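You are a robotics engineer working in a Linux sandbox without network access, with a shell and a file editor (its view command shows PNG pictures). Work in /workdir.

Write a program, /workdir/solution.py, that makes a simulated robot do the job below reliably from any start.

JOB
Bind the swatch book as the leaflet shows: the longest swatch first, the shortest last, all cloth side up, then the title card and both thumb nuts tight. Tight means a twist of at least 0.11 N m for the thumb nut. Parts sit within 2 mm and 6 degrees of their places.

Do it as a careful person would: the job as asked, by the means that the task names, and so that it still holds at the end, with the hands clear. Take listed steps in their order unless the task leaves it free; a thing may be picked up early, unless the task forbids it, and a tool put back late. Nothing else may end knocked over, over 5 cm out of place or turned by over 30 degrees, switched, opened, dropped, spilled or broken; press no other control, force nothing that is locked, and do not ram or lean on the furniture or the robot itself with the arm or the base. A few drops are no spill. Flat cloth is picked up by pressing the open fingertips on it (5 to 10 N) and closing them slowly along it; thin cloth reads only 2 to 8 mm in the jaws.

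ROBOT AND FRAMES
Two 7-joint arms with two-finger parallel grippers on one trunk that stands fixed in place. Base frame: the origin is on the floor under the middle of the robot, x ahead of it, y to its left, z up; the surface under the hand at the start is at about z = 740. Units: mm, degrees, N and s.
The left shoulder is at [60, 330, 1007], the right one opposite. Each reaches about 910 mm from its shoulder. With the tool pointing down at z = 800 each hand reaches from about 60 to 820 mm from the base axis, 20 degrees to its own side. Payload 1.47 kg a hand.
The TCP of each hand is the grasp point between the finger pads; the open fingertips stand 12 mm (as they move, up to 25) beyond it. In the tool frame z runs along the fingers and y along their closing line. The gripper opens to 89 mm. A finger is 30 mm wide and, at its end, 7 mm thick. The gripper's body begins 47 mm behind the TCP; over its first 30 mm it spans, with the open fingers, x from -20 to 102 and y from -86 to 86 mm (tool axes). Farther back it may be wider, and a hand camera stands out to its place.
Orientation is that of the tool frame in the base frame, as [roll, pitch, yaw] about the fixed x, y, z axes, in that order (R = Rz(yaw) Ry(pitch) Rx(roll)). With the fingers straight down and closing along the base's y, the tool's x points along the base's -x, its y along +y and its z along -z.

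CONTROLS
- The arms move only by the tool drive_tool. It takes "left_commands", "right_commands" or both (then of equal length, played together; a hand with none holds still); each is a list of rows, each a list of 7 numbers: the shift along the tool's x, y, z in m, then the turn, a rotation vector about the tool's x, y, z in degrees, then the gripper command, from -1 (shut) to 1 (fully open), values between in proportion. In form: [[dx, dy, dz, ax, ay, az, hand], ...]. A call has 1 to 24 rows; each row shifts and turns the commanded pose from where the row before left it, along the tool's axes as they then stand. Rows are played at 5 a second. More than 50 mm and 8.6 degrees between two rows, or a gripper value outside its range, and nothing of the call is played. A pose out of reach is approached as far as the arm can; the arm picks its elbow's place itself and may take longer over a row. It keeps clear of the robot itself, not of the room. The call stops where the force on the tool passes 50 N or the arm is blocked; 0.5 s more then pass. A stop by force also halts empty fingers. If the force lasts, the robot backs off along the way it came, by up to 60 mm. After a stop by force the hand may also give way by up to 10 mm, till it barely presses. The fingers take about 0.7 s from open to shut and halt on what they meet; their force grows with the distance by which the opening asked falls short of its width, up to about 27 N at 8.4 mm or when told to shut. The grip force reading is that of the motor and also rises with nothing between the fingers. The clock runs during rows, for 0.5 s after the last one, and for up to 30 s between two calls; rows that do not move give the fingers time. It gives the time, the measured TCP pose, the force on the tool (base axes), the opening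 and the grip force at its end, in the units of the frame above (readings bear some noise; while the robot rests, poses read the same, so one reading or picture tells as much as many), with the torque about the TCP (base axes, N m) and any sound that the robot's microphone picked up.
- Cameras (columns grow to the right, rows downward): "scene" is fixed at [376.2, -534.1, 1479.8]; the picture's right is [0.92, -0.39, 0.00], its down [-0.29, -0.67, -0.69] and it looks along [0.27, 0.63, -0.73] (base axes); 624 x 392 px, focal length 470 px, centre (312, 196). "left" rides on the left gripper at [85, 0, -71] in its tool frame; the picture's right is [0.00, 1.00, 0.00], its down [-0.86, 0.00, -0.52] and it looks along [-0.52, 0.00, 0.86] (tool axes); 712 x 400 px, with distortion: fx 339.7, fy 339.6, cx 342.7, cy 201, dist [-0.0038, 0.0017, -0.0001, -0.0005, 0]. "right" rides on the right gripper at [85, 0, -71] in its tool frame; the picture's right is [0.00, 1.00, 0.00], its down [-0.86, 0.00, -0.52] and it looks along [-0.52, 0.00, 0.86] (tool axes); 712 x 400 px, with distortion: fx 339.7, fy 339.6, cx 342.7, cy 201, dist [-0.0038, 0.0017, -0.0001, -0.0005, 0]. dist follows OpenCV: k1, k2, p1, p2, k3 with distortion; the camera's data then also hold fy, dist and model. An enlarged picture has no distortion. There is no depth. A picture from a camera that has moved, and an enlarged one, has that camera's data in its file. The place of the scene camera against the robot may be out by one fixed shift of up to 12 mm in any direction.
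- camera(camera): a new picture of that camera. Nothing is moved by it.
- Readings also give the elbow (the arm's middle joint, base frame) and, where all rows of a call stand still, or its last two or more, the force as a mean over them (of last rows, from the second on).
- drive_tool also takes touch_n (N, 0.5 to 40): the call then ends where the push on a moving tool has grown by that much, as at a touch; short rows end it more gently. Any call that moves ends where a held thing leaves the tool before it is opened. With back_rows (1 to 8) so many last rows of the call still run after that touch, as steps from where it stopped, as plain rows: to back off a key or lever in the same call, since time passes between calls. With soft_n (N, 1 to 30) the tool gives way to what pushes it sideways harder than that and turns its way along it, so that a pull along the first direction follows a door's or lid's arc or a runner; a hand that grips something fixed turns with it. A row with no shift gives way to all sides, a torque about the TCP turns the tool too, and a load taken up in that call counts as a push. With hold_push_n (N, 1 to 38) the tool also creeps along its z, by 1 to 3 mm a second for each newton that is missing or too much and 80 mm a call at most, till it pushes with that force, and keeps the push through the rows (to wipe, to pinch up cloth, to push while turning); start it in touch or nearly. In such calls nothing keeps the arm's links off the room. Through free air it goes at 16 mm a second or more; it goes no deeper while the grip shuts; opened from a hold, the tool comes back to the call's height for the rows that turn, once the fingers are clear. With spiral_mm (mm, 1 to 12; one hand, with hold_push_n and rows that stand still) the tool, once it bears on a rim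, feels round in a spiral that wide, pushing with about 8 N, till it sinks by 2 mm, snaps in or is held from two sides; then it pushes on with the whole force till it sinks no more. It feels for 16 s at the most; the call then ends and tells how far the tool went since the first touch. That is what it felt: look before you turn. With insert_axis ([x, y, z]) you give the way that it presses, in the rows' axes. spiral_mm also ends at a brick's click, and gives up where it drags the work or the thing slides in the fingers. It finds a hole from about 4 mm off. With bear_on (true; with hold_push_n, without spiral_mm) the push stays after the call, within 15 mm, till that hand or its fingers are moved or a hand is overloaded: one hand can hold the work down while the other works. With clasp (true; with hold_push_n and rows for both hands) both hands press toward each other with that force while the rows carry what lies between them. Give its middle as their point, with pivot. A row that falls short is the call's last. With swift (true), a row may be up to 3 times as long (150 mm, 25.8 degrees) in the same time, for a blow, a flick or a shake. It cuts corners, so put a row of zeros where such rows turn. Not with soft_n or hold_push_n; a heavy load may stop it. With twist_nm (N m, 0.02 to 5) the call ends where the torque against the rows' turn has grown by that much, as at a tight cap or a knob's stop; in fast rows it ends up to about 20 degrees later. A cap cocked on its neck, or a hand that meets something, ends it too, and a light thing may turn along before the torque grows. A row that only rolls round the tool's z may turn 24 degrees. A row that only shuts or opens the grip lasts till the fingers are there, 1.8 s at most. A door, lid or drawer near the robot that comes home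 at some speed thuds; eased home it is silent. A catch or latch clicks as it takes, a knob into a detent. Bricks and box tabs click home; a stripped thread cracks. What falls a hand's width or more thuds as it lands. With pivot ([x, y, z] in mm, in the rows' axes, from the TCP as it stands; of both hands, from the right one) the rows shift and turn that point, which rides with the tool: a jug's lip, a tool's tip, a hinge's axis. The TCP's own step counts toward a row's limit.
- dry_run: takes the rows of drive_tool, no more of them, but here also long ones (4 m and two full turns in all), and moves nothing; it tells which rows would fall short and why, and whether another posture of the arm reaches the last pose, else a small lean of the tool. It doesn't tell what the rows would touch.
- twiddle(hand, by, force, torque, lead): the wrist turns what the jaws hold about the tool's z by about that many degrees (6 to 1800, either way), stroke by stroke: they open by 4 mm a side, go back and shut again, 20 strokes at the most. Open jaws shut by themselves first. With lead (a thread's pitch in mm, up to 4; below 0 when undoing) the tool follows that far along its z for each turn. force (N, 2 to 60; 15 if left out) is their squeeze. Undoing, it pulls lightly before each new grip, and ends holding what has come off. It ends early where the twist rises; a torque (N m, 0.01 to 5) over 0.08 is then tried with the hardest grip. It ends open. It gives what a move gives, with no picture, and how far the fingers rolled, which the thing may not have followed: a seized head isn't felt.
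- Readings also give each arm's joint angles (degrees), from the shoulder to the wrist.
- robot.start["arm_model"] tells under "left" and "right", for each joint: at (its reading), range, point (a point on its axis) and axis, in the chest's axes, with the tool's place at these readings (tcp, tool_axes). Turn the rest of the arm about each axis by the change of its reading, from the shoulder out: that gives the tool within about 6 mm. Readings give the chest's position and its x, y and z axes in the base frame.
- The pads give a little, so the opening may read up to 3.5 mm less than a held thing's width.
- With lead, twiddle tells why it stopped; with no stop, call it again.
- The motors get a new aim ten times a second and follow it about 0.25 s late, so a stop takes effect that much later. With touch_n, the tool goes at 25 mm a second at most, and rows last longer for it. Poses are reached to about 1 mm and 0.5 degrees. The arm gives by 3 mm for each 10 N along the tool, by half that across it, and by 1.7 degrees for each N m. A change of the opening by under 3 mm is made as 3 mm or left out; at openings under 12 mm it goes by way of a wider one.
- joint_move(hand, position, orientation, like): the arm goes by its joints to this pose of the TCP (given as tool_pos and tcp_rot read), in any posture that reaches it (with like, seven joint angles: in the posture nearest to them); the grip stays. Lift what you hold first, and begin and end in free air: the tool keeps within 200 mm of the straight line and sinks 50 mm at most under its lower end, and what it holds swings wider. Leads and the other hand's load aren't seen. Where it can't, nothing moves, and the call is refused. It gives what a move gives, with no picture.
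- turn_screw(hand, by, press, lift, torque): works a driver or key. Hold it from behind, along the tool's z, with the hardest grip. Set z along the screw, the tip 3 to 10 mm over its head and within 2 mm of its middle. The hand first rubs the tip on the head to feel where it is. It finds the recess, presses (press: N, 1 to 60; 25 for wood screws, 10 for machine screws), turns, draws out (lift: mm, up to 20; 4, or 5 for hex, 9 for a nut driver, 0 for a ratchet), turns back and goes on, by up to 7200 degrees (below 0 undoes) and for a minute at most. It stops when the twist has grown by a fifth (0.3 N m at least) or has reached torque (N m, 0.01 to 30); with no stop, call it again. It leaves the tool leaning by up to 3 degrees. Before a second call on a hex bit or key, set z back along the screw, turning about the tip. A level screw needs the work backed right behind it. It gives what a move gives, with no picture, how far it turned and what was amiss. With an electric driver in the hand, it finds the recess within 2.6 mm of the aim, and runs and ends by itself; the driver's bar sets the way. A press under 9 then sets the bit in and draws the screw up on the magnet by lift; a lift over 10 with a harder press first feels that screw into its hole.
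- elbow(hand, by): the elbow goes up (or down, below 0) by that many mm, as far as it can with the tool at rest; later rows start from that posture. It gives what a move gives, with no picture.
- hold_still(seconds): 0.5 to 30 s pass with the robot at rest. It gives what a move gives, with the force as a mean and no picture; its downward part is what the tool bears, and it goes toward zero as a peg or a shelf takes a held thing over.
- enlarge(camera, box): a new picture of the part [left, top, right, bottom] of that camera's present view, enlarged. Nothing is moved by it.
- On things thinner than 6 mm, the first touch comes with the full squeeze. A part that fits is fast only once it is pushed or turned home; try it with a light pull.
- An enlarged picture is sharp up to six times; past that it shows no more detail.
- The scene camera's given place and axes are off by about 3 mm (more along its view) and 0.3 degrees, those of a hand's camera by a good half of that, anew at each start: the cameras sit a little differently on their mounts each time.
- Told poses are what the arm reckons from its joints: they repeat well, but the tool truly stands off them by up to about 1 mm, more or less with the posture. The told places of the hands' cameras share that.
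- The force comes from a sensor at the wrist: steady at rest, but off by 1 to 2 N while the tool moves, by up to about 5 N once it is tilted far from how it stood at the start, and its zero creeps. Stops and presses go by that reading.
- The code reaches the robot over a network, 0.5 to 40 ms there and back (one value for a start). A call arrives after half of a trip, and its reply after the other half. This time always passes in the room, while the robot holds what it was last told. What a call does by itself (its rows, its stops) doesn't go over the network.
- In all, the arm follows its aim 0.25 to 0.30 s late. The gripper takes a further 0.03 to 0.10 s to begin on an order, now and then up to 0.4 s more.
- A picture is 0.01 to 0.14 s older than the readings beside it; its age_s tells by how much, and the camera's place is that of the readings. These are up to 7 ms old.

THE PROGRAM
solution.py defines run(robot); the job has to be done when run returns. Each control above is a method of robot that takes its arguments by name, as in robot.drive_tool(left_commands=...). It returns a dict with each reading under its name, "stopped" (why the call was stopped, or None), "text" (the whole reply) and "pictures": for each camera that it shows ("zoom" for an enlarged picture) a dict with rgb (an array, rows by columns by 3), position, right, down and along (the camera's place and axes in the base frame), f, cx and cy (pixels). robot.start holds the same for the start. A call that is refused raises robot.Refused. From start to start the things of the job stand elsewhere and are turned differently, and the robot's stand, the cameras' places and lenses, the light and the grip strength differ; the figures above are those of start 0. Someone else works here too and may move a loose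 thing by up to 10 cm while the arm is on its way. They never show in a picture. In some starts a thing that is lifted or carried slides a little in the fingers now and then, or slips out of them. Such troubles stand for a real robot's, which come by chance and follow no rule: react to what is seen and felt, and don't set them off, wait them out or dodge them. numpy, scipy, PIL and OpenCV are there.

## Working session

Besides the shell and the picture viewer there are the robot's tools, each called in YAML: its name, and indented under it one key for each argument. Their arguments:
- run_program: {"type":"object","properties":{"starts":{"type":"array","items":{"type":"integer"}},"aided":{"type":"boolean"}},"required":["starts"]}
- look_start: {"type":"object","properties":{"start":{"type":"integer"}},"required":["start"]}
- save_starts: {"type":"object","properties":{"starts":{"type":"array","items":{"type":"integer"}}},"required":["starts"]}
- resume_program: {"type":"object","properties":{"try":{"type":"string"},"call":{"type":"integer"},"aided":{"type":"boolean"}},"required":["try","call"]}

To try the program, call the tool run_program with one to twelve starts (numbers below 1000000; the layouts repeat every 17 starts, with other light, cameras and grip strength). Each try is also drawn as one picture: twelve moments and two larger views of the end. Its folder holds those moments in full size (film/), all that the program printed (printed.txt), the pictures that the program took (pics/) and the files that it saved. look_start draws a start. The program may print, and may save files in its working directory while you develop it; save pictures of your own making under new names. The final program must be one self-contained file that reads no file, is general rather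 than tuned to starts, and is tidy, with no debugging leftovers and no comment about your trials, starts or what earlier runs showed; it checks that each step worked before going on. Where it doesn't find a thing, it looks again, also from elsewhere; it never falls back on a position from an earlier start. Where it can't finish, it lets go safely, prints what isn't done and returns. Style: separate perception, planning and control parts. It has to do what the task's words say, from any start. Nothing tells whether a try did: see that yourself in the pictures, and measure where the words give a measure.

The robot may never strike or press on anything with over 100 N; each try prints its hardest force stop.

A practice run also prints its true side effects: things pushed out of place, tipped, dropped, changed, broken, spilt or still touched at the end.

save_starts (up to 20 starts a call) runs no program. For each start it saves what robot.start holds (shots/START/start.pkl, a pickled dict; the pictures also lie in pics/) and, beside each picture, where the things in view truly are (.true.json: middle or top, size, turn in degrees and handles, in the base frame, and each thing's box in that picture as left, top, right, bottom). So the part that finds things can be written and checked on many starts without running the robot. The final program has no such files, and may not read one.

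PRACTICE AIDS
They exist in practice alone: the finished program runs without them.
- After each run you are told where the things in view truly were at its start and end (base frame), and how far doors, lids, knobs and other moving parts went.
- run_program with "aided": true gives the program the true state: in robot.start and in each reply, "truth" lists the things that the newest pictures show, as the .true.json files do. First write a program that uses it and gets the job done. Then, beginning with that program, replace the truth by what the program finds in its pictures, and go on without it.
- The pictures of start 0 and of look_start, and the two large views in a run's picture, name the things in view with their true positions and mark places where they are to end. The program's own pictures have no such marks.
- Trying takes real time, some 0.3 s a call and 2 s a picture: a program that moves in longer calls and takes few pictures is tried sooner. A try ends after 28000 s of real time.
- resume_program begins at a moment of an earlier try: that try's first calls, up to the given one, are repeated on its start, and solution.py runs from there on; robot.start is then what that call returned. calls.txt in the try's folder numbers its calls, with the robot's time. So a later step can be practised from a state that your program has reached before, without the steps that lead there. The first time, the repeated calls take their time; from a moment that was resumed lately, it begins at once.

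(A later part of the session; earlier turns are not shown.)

```bash
cd /workdir && cat src/a_head.py src/b_fit.py src/c_models.py
```

```text
"""Binds the swatch book: swatches from the longest to the shortest, the title card, two thumb nuts.

Parts of this file:
  dimensions   of the parts and of the gripper
  perception   finds cards, posts, nuts and the leaflet in the hand cameras' pictures
  planning     chooses the hand, the grip and the places to look from and to put things down
  control      moves the arms
  the job      the steps, each with its check and its remedy

Lengths are in mm and angles in degrees. A pose is a 4 x 4 matrix in the base frame.
"""
from contextlib import suppress
from dataclasses import dataclass, replace
from functools import lru_cache
from itertools import combinations, pairwise, product

import cv2
import numpy as np
from scipy import ndimage
from scipy.spatial import ConvexHull
from scipy.spatial.transform import Rotation

# ======================================================================================
# Dimensions
# ======================================================================================

# A card's frame lies on its top face midway between the holes: x to the header's end, z up.
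SWATCH_LENGTHS = (198, 182, 166, 150, 134, 118, 102, 86, 70)
CARD_WIDTH, CARD_THICKNESS = 58.0, 3.0
HEADER_END, CLOTH_START, CLOTH_THICKNESS = 14.0, -8.3, 0.4
HOLE_PLACES, HOLE_RADIUS = (-18.0, 18.0), 3.1
TITLE_LENGTH, TITLE_LINES = 52, ((-21.3, -15.0), (-33.0, -26.7))
BLOCK_SIZE = (8.0, 22.0, 8.0)                  # a card waits on two blocks, HEADER_END from its ends

# The book's frame lies midway between the tips of the posts, turned like the cards on them.
# Rectangles are (lowest x, lowest y, highest x, highest y); profiles are (radius, height).
POST_HEIGHT, POST_PROFILE = 38.0, ((1.5, 0.0), (2.55, -1.2), (2.55, -9.0))
BACK, BACK_THICKNESS = (-191.0, -34.0, 17.0, 34.0), 3.5
RAILS = ((-181, 34.5, 7, 44.5), (-181, -44.5, 7, -34.5), (17.5, -30, 27.5, 30), (-201.5, -30, -191.5, 30))
RAIL_HEIGHT = 5.0
RAIL_TOP = RAIL_HEIGHT - BACK_THICKNESS - POST_HEIGHT
BESIDE_RAILS = ((-195, 46, 30, 58), (-195, -58, 30, -46), (29, -46, 40, 46), (10, 33, 29, 46), (10, -46, 29, -33))
BOARD, BOARD_THICKNESS = (-216.0, -430.0, 104.0, 430.0), 9.0

# The leaflet's frame lies at the middle of its foot: x up its face, z out of it.
LEAFLET_WIDTH, LEAFLET_LENGTH, LEAFLET_SLOPE = 420.0, 297.0, 63.0

# A nut's frame lies in its middle, z along its bore.
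NUT_RADIUS, NUT_HEIGHT, NUT_FACE, NUT_MOUTH = 8.5, 14.0, 7.5, 3.5
THREAD_PITCH = 0.8
NUT_PROFILE = ((NUT_FACE, 7.0), (NUT_RADIUS, 6.0), (NUT_RADIUS, -6.0), (NUT_FACE, -7.0))

TABLE_ABOUT = 740.0
HANDS = ("left", "right")
OPEN = 88.9
FINGER_HALF_WIDTH = 15.0
CAMERA_PLACE, CAMERA_SIGHT = np.array([85.0, 0.0, -70.5]), np.array([-0.44, 0.0, 0.9])     # in the tool frame
UP = np.array([0.0, 0.0, 1.0])


def tip_reach(opening):
    """How far the fingertips stand beyond the TCP; the fingers swing on 55 mm links."""
    return np.sqrt(55.0 ** 2 - (opening / 2 - 9.0) ** 2) - 29.85


def finger_boxes(opening):
    """The fingers as boxes (low corner, high corner) in the tool frame."""
    inner, tip, half = opening / 2, tip_reach(opening), FINGER_HALF_WIDTH
    one = [((-half, inner, tip - 15), (half, inner + 7.7, tip)),
           ((-half, inner, tip - 36), (half, inner + 10, tip - 15)),
           ((-half, inner, tip - 62), (half, inner + 24, tip - 36)),
           ((-20, 0, -77), (20, inner + 42, -47))]
    return np.array(one + [((lo[0], -hi[1], lo[2]), (hi[0], -lo[1], hi[2])) for lo, hi in one], float)


BODY_BOXES = np.array([((-38, -52, -160), (38, 52, -77)), ((60, -20, -110), (108, 20, -47))], float)


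# ======================================================================================
# Poses
# ======================================================================================

def unit(v):
    return v / (np.linalg.norm(v, axis=-1, keepdims=True) + 1e-12)


def shift(x=0.0, y=0.0, z=0.0):
    pose = np.eye(4)
    pose[:3, 3] = x, y, z
    return pose


def turn(x=0.0, y=0.0, z=0.0):
    """A turn given as a rotation vector."""
    pose = np.eye(4)
    pose[:3, :3] = Rotation.from_rotvec([x, y, z], degrees=True).as_matrix()
    return pose


def level_pose(point, heading=0.0):
    return shift(*point) @ turn(z=heading)


def inverse(pose):
    return np.linalg.inv(pose)


def carry(pose, points):
    """Points given in the pose's own axes, in the axes that the pose is given in."""
    return np.asarray(points, float) @ pose[:3, :3].T + pose[:3, 3]


def raised(pose, height):
    return shift(z=height) @ pose


def heading_of(direction):
    return np.degrees(np.arctan2(direction[1], direction[0]))


def angle_between(a, b):
    return np.degrees(np.arccos(np.clip(unit(a) @ unit(b), -1, 1)))


def rotation_vector(pose):
    return Rotation.from_matrix(pose[:3, :3]).as_rotvec(degrees=True)


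def swing(a, b):
    """The shortest turn that takes direction a to direction b."""
    return turn(*unit(np.cross(a, b)) * angle_between(a, b))


def untilted(pose, upward, tolerance):
    """The pose with its z swung onto a direction, if it is within tolerance of it: a slight tilt shows poorly."""
    if angle_between(pose[:3, 2], upward) > tolerance:
        return pose
    return shift(*pose[:3, 3]) @ swing(pose[:3, 2], upward) @ shift(*-pose[:3, 3]) @ pose


def distance(a, b):
    return np.linalg.norm(a[:3, 3] - b[:3, 3])


def corners(low, high):
    return np.array(list(product(*zip(low, high))), float)


def box_of(rectangle, bottom, top):
    return corners((*rectangle[:2], bottom), (*rectangle[2:], top))


def box_points(box, step=4.0):
    """Points all over a box's underside and top."""
    low, high = box.min(0), box.max(0)
    xs, ys = (np.linspace(a, b, int((b - a) / step) + 2) for a, b in zip(low[:2], high[:2]))
    return np.array(list(product(xs, ys, (low[2], high[2]))))


def underside(box, step=4.0):
    return box_points(box, step)[::2]


def within(points, rectangle, margin=0.0):
    low, high = np.array(rectangle[:2]) - margin, np.array(rectangle[2:]) + margin
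    return ((points[..., :2] >= low) & (points[..., :2] <= high)).all(-1)
# ======================================================================================
# Perception: pictures and the fitting of edges
# ======================================================================================

class View:
    """A hand camera's picture with its geometry. Channels: red, green, blue, brassiness."""

    def __init__(self, picture, tool, camera_place, opening=None):
        self.tool = tool
        self.eye = carry(tool, camera_place)
        self.axes = np.array([picture["right"], picture["down"], picture["along"]], float)
        self.focal = np.array([picture["f"], picture.get("fy", picture["f"])], float)
        self.centre = np.array([picture["cx"], picture["cy"]], float)
        self.distortion = np.array(picture.get("dist", np.zeros(5)), float)
        rgb = cv2.GaussianBlur(np.asarray(picture["rgb"], np.float32), (0, 0), 0.6)
        red, green, blue = np.moveaxis(rgb, -1, 0)
        self.image = np.dstack([rgb, (np.minimum(red, 1.3 * green) - blue) / (red + blue + 12)])
        self.free = np.zeros(red.shape, np.uint8)
        self.free[2:-2, 2:-2] = 1
        if opening is not None:
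            for low, high in finger_boxes(opening):
                self.paint(self.free, carry(tool, corners(low - 0.5, high + 0.5)), 0)

    def scale(self, point):
        """Pixels per mm at a point."""
        return self.focal[0] / max((point - self.eye) @ self.axes[2], 1.0)

    def project(self, points):
        local = (points - self.eye) @ self.axes.T
        flat = np.clip(local[..., :2] / np.maximum(local[..., 2:], 1.0), -3, 3)
        x, y = flat[..., 0], flat[..., 1]
        k1, k2, p1, p2, k3 = self.distortion
        r2 = x * x + y * y
        radial = 1 + r2 * (k1 + r2 * (k2 + r2 * k3))
        bent = np.stack([x * radial + 2 * p1 * x * y + p2 * (r2 + 2 * x * x),
                         y * radial + p1 * (r2 + 2 * y * y) + 2 * p2 * x * y], -1)
        return bent * self.focal + self.centre

    def at_height(self, point, z):
        """Where the line of sight through a point passes the height z."""
        return self.eye + (point - self.eye) * (z - self.eye[2]) / (point[2] - self.eye[2])

    def paint(self, mask, points, value):
        outline = cv2.convexHull(np.round(self.project(points)).astype(np.int32))
        cv2.fillConvexPoly(mask, outline, value)

    def sample(self, pixels):
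        """The channels at a table of pixels, and which of them the gripper leaves in sight."""
        pixels = np.ascontiguousarray(pixels, np.float32)
        values = cv2.remap(self.image, pixels, None, cv2.INTER_LINEAR, borderMode=cv2.BORDER_REPLICATE)
        return values, cv2.remap(self.free, pixels, None, cv2.INTER_NEAREST) > 0

    def shows(self, points):
        return self.sample(self.project(np.reshape(points, (1, -1, 3))))[1].all()

    def flatten(self, plane, xs, ys):
        """The picture as it lies in a pose's xy plane: rows along xs, columns along ys."""
        grid = np.stack(np.broadcast_arrays(xs[:, None], ys[None, :], 0.0), -1)
        return self.sample(self.project(carry(plane, grid)))

    def patch(self, plane, rectangle):
        """The colours in a rectangle of a pose's xy plane; not numbers where it is out of sight."""
        x0, y0, x1, y1 = rectangle
        image, seen = self.flatten(plane, np.arange(x0, x1), np.arange(y0, y1))
        return image[seen][:, :3] if seen.mean() > 0.8 else np.full((1, 3), np.nan)


@dataclass
class Edge:
    """A run of points on a thing's edge, with the thing on its left as the camera sees it."""
    points: np.ndarray
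    cue: str               # the thing is "lighter", "darker" or more "brass", or just another "colour"
    wall: float = 0.0      # the depth of the side face under the edge, which blurs it where it shows
    weight: float = 1.0


@dataclass
class Fit:
    pose: np.ndarray
    support: float         # the share of the model's edges that the picture bears out


def straight(a, b, z=0.0, step=1.5):
    count = max(4, int(np.hypot(b[0] - a[0], b[1] - a[1]) / step))
    return np.linspace((*a, z), (*b, z), count)


def sides(rectangle, z=0.0, step=1.5, corner=2.0):
    """A rectangle's sides without its corners: at the highest x, the highest y, the lowest x, the lowest y."""
    x0, y0, x1, y1 = rectangle
    return [straight((x1, y0 + corner), (x1, y1 - corner), z, step),
            straight((x1 - corner, y1), (x0 + corner, y1), z, step),
            straight((x0, y1 - corner), (x0, y0 + corner), z, step),
            straight((x0 + corner, y0), (x1 - corner, y0), z, step)]


def ring(radius, z=0.0, y=0.0, count=24):
    angles = np.arange(count) * 2 * np.pi / count
    return np.stack([radius * np.cos(angles), y + radius * np.sin(angles), np.full(count, z)], -1)


def silhouette(view, pose, profile, y=0.0, count=48):
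    """The outline of a convex turned part, as points on it, from its lowest point on."""
    points = np.vstack([ring(radius, z, y, 48) for radius, z in profile])
    pixels = view.project(carry(pose, points))
    order = cv2.convexHull(pixels.astype(np.float32), clockwise=True, returnPoints=False)[:, 0]
    order = np.roll(order, -np.argmin(points[order, 2]))
    order = np.append(order, order[0])
    length = np.append(0, np.cumsum(np.linalg.norm(np.diff(pixels[order], axis=0), axis=1)))
    stations = np.linspace(0, length[-1], count, endpoint=False)
    return np.stack([np.interp(stations, length, points[order, axis]) for axis in range(3)], -1)


def contrast(inside, outside, level, cue):
    """How strongly the channels change from inside to outside in the way that the cue says."""
    change = inside - outside
    if cue in ("lighter", "darker"):
        return change[..., :3].mean(-1) / (level + 12) * (1 if cue == "lighter" else -1)
    strength = np.linalg.norm(change[..., :3], axis=-1) / np.sqrt(3) / (level + 12)
    return strength * np.clip(change[..., 3] / 0.04, -1, 1) if cue == "brass" else strength


def outward(pixels):
    along = unit(np.gradient(pixels, axis=-2))
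    return np.stack([-along[..., 1], along[..., 0]], -1)


def edge_scores(view, edges, poses, gap=1.5):
    """For each of many poses, how well the picture changes across the edges, gap pixels to either side."""
    poses = np.asarray(poses)
    scores = np.zeros(len(poses))
    for edge in edges:
        pixels = view.project(edge.points @ poses[:, :3, :3].transpose(0, 2, 1) + poses[:, None, :3, 3])
        across = gap * outward(pixels)
        (inside, seen_in), (outside, seen_out) = view.sample(pixels - across), view.sample(pixels + across)
        strength = contrast(inside, outside, (inside + outside)[..., :3].mean(-1) / 2, edge.cue)
        scores += edge.weight * (np.tanh(3 * strength) * (seen_in & seen_out)).sum(1)
    return scores


def slide_to_edges(view, edges, pose, span, depths=(0.0,)):
    """Shifts the pose by up to span across the line of sight, to where its edges show best."""
    scale = view.scale(pose[:3, 3])
    steps = np.linspace(-span, span, 2 * int(np.clip(span * scale / 1.5, 2, 14)) + 1)
    axes = np.vstack([view.axes[:2], unit(pose[:3, 3] - view.eye)])
    poses = np.tile(pose, (len(steps) ** 2 * len(depths), 1, 1))
    poses[:, :3, 3] += np.array(list(product(steps, steps, depths))) @ axes
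    return poses[np.argmax(edge_scores(view, edges, poses, max(1.5, (steps[1] - steps[0]) * scale)))]


def trace_edge(view, pose, edge, reach):
    """Seeks the edge across its expected line. For each point: the point, its normal, the pixel found,
    the edge's strength there, the width in which the side face shows, and the edge's weight."""
    pixels = view.project(carry(pose, edge.points))
    normals = outward(pixels)
    steps = np.arange(-reach - 2, reach + 3)
    profiles, seen = view.sample(pixels[:, None] + steps[None, :, None] * normals[:, None])
    profiles = ndimage.uniform_filter1d(profiles, 3, axis=0, mode="nearest")
    level = profiles[..., :3].mean(axis=(1, 2))[:, None]
    strength = contrast(profiles[:, :-2], profiles[:, 2:], level, edge.cue)
    nearness = np.exp(-0.5 * (steps[2:-2] / reach) ** 2)
    peak = np.argmax(strength[:, 1:-1] * nearness, axis=1) + 1
    before, best, after = (strength[np.arange(len(peak)), peak + i] for i in (-1, 0, 1))
    between = 0.5 * (after - before) / np.maximum(2 * best - before - after, 1e-6)
    found = pixels + (steps[peak + 1] + np.clip(between, -1, 1))[:, None] * normals
    foot = view.project(carry(pose, edge.points - edge.wall * UP))
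    face = np.maximum(((foot - pixels) * normals).sum(1), 0)
    return edge.points, normals, found, np.where(seen.all(1), best, np.nan), face, np.full(len(peak), edge.weight)


def fit_edges(view, model, start, loose, reach=2.0):
    """Moves a model from its start pose onto the picture's edges, which are at most reach away.
    loose tells how uncertain the start is, along and about its own axes."""
    pose, loose, scale = start, np.array(loose, float), view.scale(start[:3, 3])
    noise = max(0.35, 0.06 * scale)
    nudges = [shift(*0.1 * axis) for axis in np.eye(3)] + [turn(*0.1 * axis) for axis in np.eye(3)]

    def misses(trial):
        return ((found - view.project(carry(trial, points))) * normals).sum(1)

    for share in (1.0, 0.6, 0.35, 0.2):
        band = int(np.clip(share * reach * scale, 2, 40))
        traces = [trace_edge(view, pose, edge, band) for edge in model(view, pose)]
        points, normals, found, strength, face, weight = (np.concatenate(part) for part in zip(*traces))
        seen, strength = np.isfinite(strength), np.nan_to_num(strength)
        trust = weight * np.clip(strength / 0.08, 0, 1) ** 2 / (1 + (face / (2 * noise)) ** 2)
        for spread in (0.5 * band, 0.25 * band, 0.1 * band):
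            miss = misses(pose)
            slopes = np.stack([(miss - misses(pose @ nudge)) / 0.1 for nudge in nudges], -1)
            weights = trust / (1 + (miss / max(spread, noise)) ** 2) / (3 * noise) ** 2
            drift = inverse(start) @ pose
            drift = np.append(drift[:3, 3], rotation_vector(drift))
            step = np.linalg.solve(slopes.T @ (slopes * weights[:, None]) + np.diag(loose ** -2),
                                   slopes.T @ (miss * weights) - drift / loose ** 2)
            pose = pose @ shift(*step[:3]) @ turn(*step[3:])
    miss = misses(pose)
    borne_out = (strength > 0.03) & (miss > -3 * noise) & (miss < 3 * noise + face)
    return Fit(pose, weight[borne_out].sum() / max(weight[seen].sum(), 0.7 * weight.sum()))
# ======================================================================================
# Perception: the things' edges, and their poses from a guess
# ======================================================================================

@dataclass(eq=False)
class Card:
    length: int = None             # unknown while its tail hasn't shown
    pose: np.ndarray = None
    sharpness: float = 0.0         # how well it showed where its pose was taken; 0 while it is lost
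    home: np.ndarray = None        # its pose on its blocks

    @property
    def is_title(self):
        return self.length == TITLE_LENGTH

    @property
    def name(self):
        return "the title card" if self.is_title else f"the {self.length} mm swatch"

    @property
    def rectangle(self):
        return HEADER_END - (self.length or TITLE_LENGTH), -CARD_WIDTH / 2, HEADER_END, CARD_WIDTH / 2

    @property
    def box(self):
        return box_of(self.rectangle, -CARD_THICKNESS, 0)

    def lies_at(self, pose):
        return distance(self.pose, pose) < 9 and angle_between(self.pose[:3, 0], pose[:3, 0]) < 8

    def edges(self, view=None, pose=None):
        cue = "colour" if self.is_title else "lighter"
        holes = [Edge(ring(HOLE_RADIUS, -CLOTH_THICKNESS, y)[::-1], cue, CARD_THICKNESS, 0.6) for y in HOLE_PLACES]
        return holes + (self.title_edges(view, pose) if self.is_title else self.swatch_edges(-120))

    def stacked_edges(self, view, pose):
        """On the posts the holes are filled, and the header's end hardly shows against the ones under it."""
        return (self.title_edges(view, pose) if self.is_title else self.swatch_edges(-35))[1:]

    def swatch_edges(self, farthest):
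        """The header's end and sides, and the cloth's edges as far as x = farthest."""
        tail, right, head, left = self.rectangle
        header = sides((CLOTH_START, right, head, left), -CLOTH_THICKNESS)
        cloth = sides((max(tail, farthest), right, CLOTH_START, left), step=4)
        return ([Edge(header[i], "colour", CARD_THICKNESS) for i in (0, 1, 3)] + [Edge(cloth[0], "darker", 0, 3)]
                + [Edge(side, "colour", CARD_THICKNESS, 0.5) for side in cloth[1::2]])

    def title_edges(self, view, pose):
        """The title card is black all over: where a side face shows, its foot is the edge that is seen."""
        eye, edges = carry(inverse(pose), view.eye), []
        for side in sides(self.rectangle, -CLOTH_THICKNESS):
            face_shows = np.cross(side[-1] - side[0], eye - side[0])[2] < 0
            edges.append(Edge(side - face_shows * (CARD_THICKNESS - CLOTH_THICKNESS) * UP, "colour"))
        return edges


@dataclass(eq=False)
class Nut:
    pose: np.ndarray
    sharpness: float = 0.0
    name = "a thumb nut"
    box = corners((-NUT_RADIUS, -NUT_RADIUS, -NUT_HEIGHT / 2), (NUT_RADIUS, NUT_RADIUS, NUT_HEIGHT / 2))

    @property
    def upright(self):
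        return abs(self.pose[2, 2]) > 0.7

    @staticmethod
    def edges(view, pose):
        end = np.sign((view.eye - pose[:3, 3]) @ pose[:3, 2]) or 1.0
        edges = [Edge(silhouette(view, pose, NUT_PROFILE), "brass")]
        if abs(unit(view.eye - pose[:3, 3]) @ pose[:3, 2]) > 0.35:
            edges += [Edge(ring(radius, end * NUT_HEIGHT / 2), "colour", 0, 0.5) for radius in (NUT_FACE, NUT_MOUTH)]
        return edges


def post_edges(view, pose, places=HOLE_PLACES):
    edges = []
    for y in places:
        outline = silhouette(view, pose, POST_PROFILE, y)
        edges += [Edge(outline[outline[:, 2] > POST_PROFILE[-1][1] + 0.01], "brass"),
                  Edge(ring(POST_PROFILE[0][0], y=y, count=16), "colour", 0, 0.5)]
    return edges


def rail_edges(view=None, pose=None):
    """The long sides of the wooden rails around the book's back."""
    return [Edge(side, "lighter") for rail in RAILS for side in sides(rail, RAIL_TOP, step=4) if len(side) > 4]


def finger_edges(opening):
    inner, tip = opening / 2, tip_reach(opening)
    lines = (((-14.3, inner, tip - 16), (-14.3, inner, tip - 4)),
             ((-12, inner, tip - 1.3), (11, inner, tip - 1.3)),
             ((15, inner + 3, tip - 1.3), (15, inner + 6, tip - 1.3)),
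             ((15, inner + 7.8, tip - 3), (15, inner + 7.8, tip - 13)),
             ((15, inner + 8.7, tip - 19), (15, inner + 8.7, tip - 32)))
    runs = [np.linspace(*line, 8) for line in lines]
    return [Edge(run * (1, -1, 1), "darker") for run in runs] + [Edge(run[::-1], "darker") for run in runs]


def locate_camera(picture, tool, opening):
    """Where the camera truly sits on the gripper, from the fingers' outline; None if that doesn't show."""
    view, edges = View(picture, tool, CAMERA_PLACE), finger_edges(opening)
    start = slide_to_edges(view, edges, tool, 5.0, np.arange(-5.0, 5.5))
    fit = fit_edges(view, lambda *_: edges, start, (3, 3, 3, 0.1, 0.1, 0.1), 1.2)
    return CAMERA_PLACE - (inverse(tool) @ fit.pose)[:3, 3] if fit.support > 0.75 else None


def locate(view, model, guess, search, loose, least_support):
    """The pose of a thing that is at most search away from the guess; None if it isn't there."""
    def drift(pose):
        return (inverse(guess) @ pose)[:3, 3]

    edges, spread = model(view, guess), np.maximum(loose[:3], 0.3)
    depths = np.linspace(-1, 1, 5) * spread[2] if spread[2] > 1 else (0.0,)
    drifts = [np.zeros(3)] + [drift(slide_to_edges(view, edges, guess, search, (depth,))) for depth in depths]
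    fits = [fit_edges(view, model, guess @ shift(*np.clip(start, -3 * np.array(loose[:3]), 3 * np.array(loose[:3]))), loose)
            for start in drifts]
    fit = max(fits, key=lambda fit: fit.support - 0.01 * np.sum((drift(fit.pose) / spread) ** 2))
    return fit.pose if fit.support >= least_support else None


def locate_nut(view, spot, search):
    """The pose of a nut that stands or lies near a spot; None if there is none."""
    postures = [np.eye(4)] + [turn(z=heading) @ turn(y=90) for heading in range(0, 180, 20)]
    fits = []
    for posture in postures:
        guess = shift(*spot) @ posture
        start = slide_to_edges(view, Nut.edges(view, guess), guess, search)
        loose = (3, 3, 1, 1, 1, 1) if posture is postures[0] else (1, 3, 3, 12, 1, 1)
        fits.append(fit_edges(view, Nut.edges, start, loose))
        if fits[0].support > 0.85:
            break
    best = max(fits, key=lambda fit: fit.support)
    return best.pose if best.support > 0.5 else None


def measure_length(view, pose):
    """A swatch's length, or None if its tail is hidden. The cloth ends at the first sharp change across it;
    a faint change counts only where the white label lies just before it."""
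    xs = np.arange(CLOTH_START - 4, -230, -1.0)
    strip, seen = view.flatten(pose, xs, np.arange(-24.0, 25.0))
    label_side, plain_side = strip[:, :21, :3].mean(1), strip[:, -21:, :3].mean(1)
    level = plain_side.mean(1) + 12
    lighter = (label_side - plain_side).mean(1) / level
    places = np.arange(24, len(xs) - 4)
    change = np.array([np.abs(plain_side[i - 3:i].mean(0) - plain_side[i + 1:i + 4].mean(0)).max() / level[i - 2]
                       for i in places])
    label = np.array([lighter[i - 10:i - 4].mean() - max(lighter[i - 22:i - 14].mean(), lighter[i - 1:i + 2].mean())
                      for i in places])
    ends = np.flatnonzero((change > 0.25) | ((change > 0.04) & (label > 0.25)))
    if not len(ends):
        return None
    end = places[ends[0] + np.argmax(change[ends[0]:ends[0] + 6])]
    if seen[:end + 4].mean(1).min() < 0.9:
        return None
    return next((length for length in SWATCH_LENGTHS if abs(HEADER_END - xs[end] - length) < 6), None)
```

```bash
cd /workdir && cat src/d_find.py src/e_scene.py
```

```text
# ======================================================================================
# Perception: finding things without a guess
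# ======================================================================================

class TopView:
    """A view flattened onto a level plane, around the spot under the camera."""

    def __init__(self, view, z, cell):
        self.z, self.cell = z, cell
        span = min(1.3 * (view.eye[2] - z), 400)
        xs, ys = (np.arange(middle - span, middle + span, 10.0) for middle in view.eye[:2])
        rows, columns = np.nonzero(view.flatten(shift(z=z), xs, ys)[1])
        self.xs, self.ys = (np.arange(part.min() - 10, part.max() + 10, cell) for part in (xs[rows], ys[columns]))
        self.image, self.seen = view.flatten(shift(z=z), self.xs, self.ys)

    def peaks(self, score, least, apart):
        """The points where the score is highest for some way around, the best first."""
        size = 2 * int(apart / self.cell) + 1
        rows, columns = np.nonzero((score >= least) & (score == ndimage.maximum_filter(score, size)) & self.seen)
        order = np.argsort(-score[rows, columns])
        return [(np.array([self.xs[rows[i]], self.ys[columns[i]], self.z]), (rows[i], columns[i])) for i in order]

    def around(self, channel, radius):
        """A channel's values in twelve directions around every cell."""
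        return np.array([np.roll(channel, np.round(step[:2] / self.cell).astype(int), (0, 1))
                         for step in ring(radius, count=12)])

    def matches(self, marks, grounds, headings, least):
        """The poses at which a pattern shows: brassy rectangles (marks) against plain ones (grounds)."""
        outline = np.vstack([box_of(rectangle, 0, 0) for rectangle in (*marks, *grounds)])
        brass = np.where(self.seen, self.image[..., 3], 0).astype(np.float32)
        scores = []
        for heading in headings:
            turned = carry(turn(z=heading), outline)[:, :2] / self.cell
            low, high = np.floor(turned.min(0)).astype(int), np.ceil(turned.max(0)).astype(int)
            grid = np.stack(np.broadcast_arrays(*np.ogrid[low[0]:high[0] + 1, low[1]:high[1] + 1], 0), -1)
            local = carry(turn(z=-heading), grid * self.cell)
            marked, plain = (np.any([within(local, part) for part in parts], axis=0) for parts in (marks, grounds))
            area = (marked | plain).astype(np.float32)
            pattern = area * (marked - marked.sum() / area.sum())
            likeness, total, energy = (cv2.filter2D(image, -1, kernel.astype(np.float32), anchor=(-low[1], -low[0]))
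                                       for image, kernel in ((brass, pattern), (brass, area), (brass ** 2, area)))
            spread = energy - total ** 2 / area.sum() + area.sum() * 0.02 ** 2
            scores.append(likeness / np.sqrt(spread * (pattern ** 2).sum()))
        best = np.argmax(scores, axis=0)
        return [level_pose(point, headings[best[cell]]) for point, cell in self.peaks(np.max(scores, 0), least, 40)]


def find_swatches(view, z):
    """Swatches show as two dark holes in a white header. Most lie level, at about the height z."""
    top = TopView(view, z, 1.0)
    white = ndimage.gaussian_filter(top.image[..., :3].min(-1), 1.0)
    rim = top.around(white, 5.0).min(0)
    holes = [point for point, _ in top.peaks((rim - white) / (rim + 25), 0.12, 5)[:80]]
    edges, cards = Card().edges(), []
    for a, b in combinations(holes, 2):
        if not 0.5 < np.linalg.norm(a - b) / np.ptp(HOLE_PLACES) < 1.3:
            continue
        best = Fit(None, 0.72)
        for rolls, pitches, loose in (((0,), (0,), 3), (range(-56, 57, 8), range(-30, 31, 10), 8)):
            poses = [pose for pair, roll, pitch in product(((a, b), (b, a)), rolls, pitches)
                     for pose in [pose_by_holes(view, *pair, roll) @ turn(y=pitch)] if -22 < pose[2, 3] - z < 45]
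            if poses and best.support < 0.92:
                start = poses[np.argmax(edge_scores(view, edges, poses))]
                fit = fit_edges(view, lambda *_: edges, start, (5, 5, 5, loose, loose, 5))
                best = fit if fit.support > best.support + 0.05 * (best.pose is not None) else best
        if best.pose is not None and looks_like_swatch(view, best.pose):
            pose = about_as_high(view, best.pose, z)
            cards.append(Card(measure_length(view, pose), pose, sharpness(view, best)))
    return cards


def about_as_high(view, pose, z):
    """Distance and tilt show poorly from afar: a card that may lie level at the height z is taken to."""
    far = (view.eye[2] - z) / 300
    if abs(pose[2, 3] - z) > 14 * far ** 2 or angle_between(pose[:3, 2], UP) > 10 * far:
        return pose
    return level_pose(view.at_height(pose[:3, 3], z), heading_of(pose[:3, 0]))


def pose_by_holes(view, left, right, roll):
    """The pose of a card whose holes lie on the lines of sight through two points, the left one raised by roll."""
    rays = np.array([left, right]) - view.eye
    rays /= -rays[:, 2:]
    spacing, roll = np.ptp(HOLE_PLACES), np.radians(roll)
    apart, offset = rays[0] - rays[1], -spacing * np.sin(roll) * rays.mean(0)
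    depth = np.roots([apart @ apart, 2 * apart @ offset, offset @ offset - spacing ** 2]).real.max()
    across = depth * apart + offset
    middle = view.eye + depth * rays.mean(0) - spacing * np.sin(roll) * apart / 4
    return level_pose(middle, heading_of(across) - 90) @ turn(x=np.degrees(roll))


def find_title(view, z):
    """The title card shows as two lines of gold on plain dark grey."""
    title, lines = Card(TITLE_LENGTH), [(low, -21, high, 21) for low, high in TITLE_LINES]
    fits = []
    for guess in TopView(view, z, 2.0).matches(lines, [title.rectangle], np.arange(0, 360, 10), 0.55)[:4]:
        for pose in (guess, guess @ shift(TITLE_LINES[0][1] + TITLE_LINES[1][0]) @ turn(z=180)):
            start = slide_to_edges(view, title.edges(view, pose), pose, 3)
            fits.append(fit_edges(view, title.edges, start, (4, 4, 6, 8, 8, 6)))
    fits = [fit for fit in fits if fit.support > 0.6 and looks_like_title(view, fit.pose)]
    return [Card(TITLE_LENGTH, about_as_high(view, fit.pose, z), sharpness(view, fit))
            for fit in sorted(fits, key=lambda fit: -fit.support)[:1]]


def looks_like_title(view, pose):
    plain = np.vstack([view.patch(pose, part) for part in ((-11, -12, 11, 12), (-11, -25, -6, 25), (6, -25, 11, 25))])
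    grey = plain.mean(0)
    gold = np.array([view.patch(pose, (low, -16, high, 16)).mean(0) for low, high in TITLE_LINES]) / grey
    return (np.all(plain.std(0) < 0.15 * grey + 2) and grey.min() > 0.55 * grey.max()
            and np.all(gold[:, 0] > 1.15) and np.all(gold[:, 0] > 1.1 * gold[:, 2]))


def looks_like_swatch(view, pose):
    header, cloth = (view.patch(pose, (x, -25, x + 3, 25)).mean(0) for x in (CLOTH_START + 1.5, CLOTH_START - 4))
    return (cloth / header).min() < 0.88 and header.min() > 0.65 * header.max()


def sharpness(view, fit):
    """Near things that are seen from straight above, and wholly, are placed best."""
    sight = view.eye - fit.pose[:3, 3]
    return fit.support ** 2 * sight[2] / (sight @ sight)


def find_nuts(view, z, relief):
    """Nuts show as small round spots of brass. Their poses are rough, and taken to be upright."""
    top = TopView(view, z, 1.5)
    brass = ndimage.gaussian_filter(top.image[..., 3], 2.0)
    surroundings = np.sort(top.around(brass, 17), axis=0)[8]
    nuts = []
    for point, _ in top.peaks(brass - np.maximum(surroundings, 0), 0.27, 12)[:12]:
        guess = shift(*relief.resting(view, point, NUT_HEIGHT / 2))
        start = slide_to_edges(view, Nut.edges(view, guess), guess, 6)
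        fit = fit_edges(view, Nut.edges, start, (3, 3, 1, 1, 1, 1))
        if fit.support > 0.45:
            nuts.append(Nut(level_pose(view.at_height(fit.pose[:3, 3], guess[2, 3])), sharpness(view, fit)))
    return nuts


def find_book(view, table):
    """The book lies between wooden rails on a green board."""
    board = table + BOARD_THICKNESS
    for guess in TopView(view, board + RAIL_HEIGHT, 3.0).matches(RAILS, BESIDE_RAILS, np.arange(-45, 46, 3), 0.45)[:3]:
        guess[2, 3] = board + BACK_THICKNESS + POST_HEIGHT
        pose = locate(view, rail_edges, guess, 5, (5, 5, 0.2, 0.1, 0.1, 3), 0.75)
        if pose is not None:
            return pose
    return None


def find_leaflet(views, book, table):
    """The leaflet leans back from just behind the board: first its foot is sought, then its sides."""
    def best(runs, poses):
        edges = [Edge(run, "lighter") for run in runs]
        return poses[np.argmax(sum(edge_scores(view, edges, poses, 2.5) for view in views))]

    _, left, foot, right = sides((0, -LEAFLET_WIDTH / 2, 130, LEAFLET_WIDTH / 2), step=6)
    behind = level_pose((*book[:2, 3], table), heading_of(book[:3, 0])) @ shift(x=BOARD[2])
    pose = best([foot[np.abs(foot[:, 1]) < 120]], [behind @ shift(x) @ turn(z=heading) @ turn(y=-LEAFLET_SLOPE)
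                                                   for x in range(6, 40, 2) for heading in range(-6, 7)])
    return best([left, right], [pose @ shift(y=y) for y in range(-200, 200, 2)])
# ======================================================================================
# Perception: what is known of the scene
# ======================================================================================

FAINT = 1e-9                 # the sharpness of a pose that any new sight replaces


class Scene:
    """The book, the leaflet and the loose parts as they were last seen."""

    def __init__(self):
        self.table = TABLE_ABOUT
        self.book = self.leaflet = None
        self.cards = [Card(length) for length in (*SWATCH_LENGTHS, TITLE_LENGTH)]      # the loose ones, in their order
        self.strangers = []                    # swatches that were seen without their tails
        self.unmeasured = []                   # and those whose tails don't show from anywhere
        self.nuts, self.blocks = [], []
        self.bound = []                        # the cards on the posts, from the back up
        self.closed_posts = []                 # the places of the posts that carry a nut
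        self.tight_posts = set()

    @property
    def stack_top(self):
        """The height of the top card, or of the back, in the book's frame."""
        return CARD_THICKNESS * len(self.bound) - POST_HEIGHT

    @property
    def next_seat(self):
        return self.book @ shift(z=self.stack_top + CARD_THICKNESS)

    @property
    def loose(self):
        return [thing for thing in self.cards + self.strangers + self.nuts if thing.sharpness]

    def lying_on(self, pose, rectangle):
        """The loose things that reach over a rectangle of a pose's xy plane."""
        def reaches_over(thing):
            points = carry(inverse(pose) @ thing.pose, box_points(thing.box))
            heights = points[within(points, rectangle, -2), 2]
            return len(heights) and heights.mean() > 0

        return [thing for thing in self.cards + self.nuts if thing.sharpness and reaches_over(thing)]

    def obstacle_to(self, thing):
        """The next thing to clear away from the stack, or from a card that is to go there; None if all is clear."""
        def on_top_of(thing):
            return self.lying_on(thing.pose, thing.rectangle) if isinstance(thing, Card) else []

        area = thing.rectangle if isinstance(thing, Card) else self.bound[-1].rectangle
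        on_stack = [other for other in self.lying_on(self.book @ shift(z=self.stack_top), area) if other is not thing]
        obstacle = next(iter(on_top_of(thing) + on_stack), None)
        return next(iter(on_top_of(obstacle)), obstacle)

    def set_book(self, pose):
        """Where the book has clearly shifted, the board has, with all that is on it."""
        pose = level_pose(pose[:3, 3], heading_of(pose[:3, 0]))
        if self.book is not None and not self.on_posts(pose, 3):
            motion = pose @ inverse(self.book)
            self.blocks = [motion @ block for block in self.blocks]
            for thing in self.cards + self.nuts + self.bound:
                if thing.pose is not None:
                    thing.pose, thing.sharpness = motion @ thing.pose, min(thing.sharpness, FAINT)
            for card in self.cards:
                card.home = None if card.home is None else motion @ card.home
        self.book = pose

    def take_in_cards(self, view):
        z = self.table + BOARD_THICKNESS + BLOCK_SIZE[2] + CARD_THICKNESS
        for seen in find_swatches(view, z) + find_title(view, z) if self.cards else ():
            if self.believable(view, seen):
                self.merge_card(seen)
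        self.strangers = [stranger for stranger in self.strangers
                          if not any(card.sharpness and card.lies_at(stranger.pose) for card in self.cards)]

    def believable(self, view, card):
        """The leaflet's drawings can pass for cards, and the posts for holes."""
        if self.behind_leaflet(view, card.pose[:3, 3]):
            return False
        if not all(self.before_post(view, carry(card.pose, (0, y, 0))) for y in HOLE_PLACES):
            return True
        return fit_edges(view, card.edges, card.pose, (3, 3, 5, 4, 4, 2)).support > 0.9

    def merge_card(self, seen):
        """A card is known again by its place or, if it was lost or moved, by its length."""
        alike = next((card for card in self.cards if card.length == seen.length), None)
        here = [card for card in self.cards if card.sharpness and card.lies_at(seen.pose)]
        if alike and not alike.sharpness:
            known = alike
        elif here:
            known = here[0] if seen.sharpness > here[0].sharpness and here[0].is_title == seen.is_title else None
        elif self.on_posts(seen.pose, 12):
            known = None
        else:
            known = alike
            if not seen.length and not any(other.lies_at(seen.pose) for other in self.strangers + self.unmeasured):
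                self.strangers.append(seen)
        if known:
            known.pose, known.sharpness = untilted(seen.pose, UP, 2.5), seen.sharpness

    def settled(self, view, card):
        """A card's tilt shows poorly. Of the ways in which it can rest, the one most like what was seen is taken."""
        def unlikeness(pose):
            roll, pitch, _ = rotation_vector(inverse(card.pose) @ pose)
            return np.linalg.norm([(pose[2, 3] - card.pose[2, 3]) / 1.5, roll / 2.5, pitch / 4])

        reliefs = Relief(self, [card]), Relief(self, self.loose, with_posts=False)
        poses = [relief.rested(card.pose, card.box, margin) for relief, margin in product(reliefs, (-3, 0))]
        best = min(poses, key=unlikeness)
        if unlikeness(best) > 2.5:
            return card.pose
        return shift(*view.at_height(card.pose[:3, 3], best[2, 3]) - best[:3, 3]) @ best

    def take_in_nuts(self, view):
        relief = Relief(self, self.nuts, with_posts=False)
        for seen in find_nuts(view, self.table + BOARD_THICKNESS + NUT_HEIGHT / 2, relief):
            spot = seen.pose[:3, 3]
            if self.behind_leaflet(view, spot) or self.before_post(view, spot):
                continue
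            known = [nut for nut in self.nuts if np.linalg.norm(nut.pose[:2, 3] - spot[:2]) < 2 * NUT_RADIUS - 3]
            if not known:
                self.nuts.append(seen)
            elif seen.sharpness > known[0].sharpness:
                known[0].pose, known[0].sharpness = seen.pose, seen.sharpness

    def lose(self, thing):
        """The thing isn't where it was; what lies around it may have shifted, too."""
        self.nuts = [nut for nut in self.nuts if nut is not thing]
        for other in self.cards + self.nuts:
            other.sharpness = min(other.sharpness, FAINT)
        thing.sharpness, self.strangers, self.unmeasured = 0.0, [], []

    def note_blocks(self):
        """The blocks that the cards rest on stay behind when these are taken."""
        z = self.table + BOARD_THICKNESS + BLOCK_SIZE[2] + CARD_THICKNESS
        for card in self.cards:
            card.home = level_pose((*card.pose[:2, 3], z), heading_of(card.pose[:3, 0]))
            for x in (0, 2 * HEADER_END - card.length):
                self.blocks.append(card.home @ shift(x, 0, -CARD_THICKNESS))

    def ground(self, point):
        on_board = within(carry(inverse(self.book), point), BOARD, 1.0)
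        return self.table + BOARD_THICKNESS * on_board

    def on_posts(self, pose, tolerance=9.0):
        holes = [(0, y, 0) for y in HOLE_PLACES]
        return np.abs(carry(inverse(self.book) @ pose, holes) - holes)[:, :2].max() < tolerance

    def behind_leaflet(self, view, point):
        eye, point = carry(inverse(self.leaflet), [view.eye, point])
        crossing = eye + (point - eye) * eye[2] / (eye[2] - point[2])
        return within(crossing, (0, -LEAFLET_WIDTH / 2, LEAFLET_LENGTH, LEAFLET_WIDTH / 2))

    def before_post(self, view, point):
        """Whether the line of sight through a point passes the brass of a post, or of the nut on it."""
        heights = self.book[2, 3] + np.arange(self.stack_top, 8, 2)
        ray = carry(inverse(self.book), [view.at_height(point, z) for z in heights])
        return any(np.hypot(ray[:, 0], ray[:, 1] - y).min() < (NUT_RADIUS + 2 if y in self.closed_posts else 6)
                   for y in HOLE_PLACES)

    def solids(self, without, with_posts, berth):
        """All that stands on the table, as (pose, box); the loose things are taken to be higher by berth."""
        board = -POST_HEIGHT - BACK_THICKNESS
        parts = [box_of(BOARD, board - BOARD_THICKNESS, board), box_of(BACK, board, -POST_HEIGHT)]
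        parts += [box_of(rail, board, board + RAIL_HEIGHT) for rail in RAILS]
        if with_posts:
            parts += [box_of((-3, y - 3, 3, y + 3), board, 0) for y in HOLE_PLACES]
            parts += [Nut.box + (0, y, self.stack_top + NUT_HEIGHT / 2) for y in self.closed_posts]
        block = corners(np.multiply(BLOCK_SIZE, (-0.5, -0.5, -1)), np.multiply(BLOCK_SIZE, (0.5, 0.5, 0)))
        leaflet = box_of((-6, -LEAFLET_WIDTH / 2 - 6, LEAFLET_LENGTH + 6, LEAFLET_WIDTH / 2 + 6), 0, 6)
        loose = [(raised(thing.pose, berth), thing.box) for thing in self.loose if thing not in without]
        return ([(self.book, box) for box in parts] + [(pose, block) for pose in self.blocks]
                + [(card.pose, card.box) for card in self.bound] + loose + [(self.leaflet, leaflet)])


class Relief:
    """The heights of all that stands on the table, on a 1 mm grid."""
    LOW, SIZE = np.array([150, -850]), (1050, 1800)

    def __init__(self, scene, without=(), with_posts=True, berth=0.0):
        slices = []
        for pose, box in scene.solids(without, with_posts, berth):
            low, high = box.min(0), box.max(0)
            steps = (np.abs(pose[2, :2]) * (high - low)[:2]).astype(int) + 2
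            xs, ys = (np.linspace(low[axis], high[axis], steps[axis]) for axis in range(2))
            slices += [carry(pose, box_of((x0, y0, x1, y1), low[2], high[2]))
                       for (x0, x1), (y0, y1) in product(pairwise(xs), pairwise(ys))]
        heights = np.full(self.SIZE, scene.table, np.float32)
        for points in sorted(slices, key=lambda points: points[:, 2].max()):
            outline = np.round(points[:, :2] - self.LOW)[:, ::-1].astype(np.int32)
            cv2.fillConvexPoly(heights, cv2.convexHull(outline), float(points[:, 2].max()))
        self.widened = {0: heights}

    def under(self, points, margin=0):
        """The greatest height within margin of each point; with a margin below 0, the least."""
        if margin not in self.widened:
            disc = cv2.getStructuringElement(cv2.MORPH_ELLIPSE, (2 * abs(margin) + 1,) * 2)
            self.widened[margin] = (cv2.dilate if margin > 0 else cv2.erode)(self.widened[0], disc)
        cells = np.clip(np.round(points[:, :2] - self.LOW).astype(int), 0, np.subtract(self.SIZE, 1))
        return self.widened[margin][cells[:, 0], cells[:, 1]]

    def room(self, points, margin):
        """How far the points could sink; below 0, how far they have to rise."""
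        return (points[:, 2] - self.under(points, margin)).min()

    def rested(self, pose, box, margin):
        """The pose in which a flat thing comes to rest there: with its middle as low as the relief lets it be."""
        points = carry(pose, underside(box, 2))
        middle = underside(box).mean(0)
        x, y, _ = carry(pose, middle)
        points[:, 2] = self.under(points, margin)
        faces = ConvexHull(np.vstack([points, (x, y, 0)])).equations
        faces = faces[faces[:, 2] > 0.05]
        heights = -(faces @ (x, y, 0, 1)) / faces[:, 2]
        tilt = swing(pose[:3, 2], faces[np.argmin(heights), :3])
        return shift(x, y, heights.min()) @ tilt @ shift(*-pose[:3, 3]) @ pose @ shift(*-middle)

    def resting(self, view, point, height):
        """The first place on the line of sight through a point that is that high over what lies under it."""
        ray = np.array([view.at_height(point, z) for z in point[2] + np.arange(45, -20, -0.5)])
        return ray[np.argmax(ray[:, 2] - height <= self.under(ray))]
```

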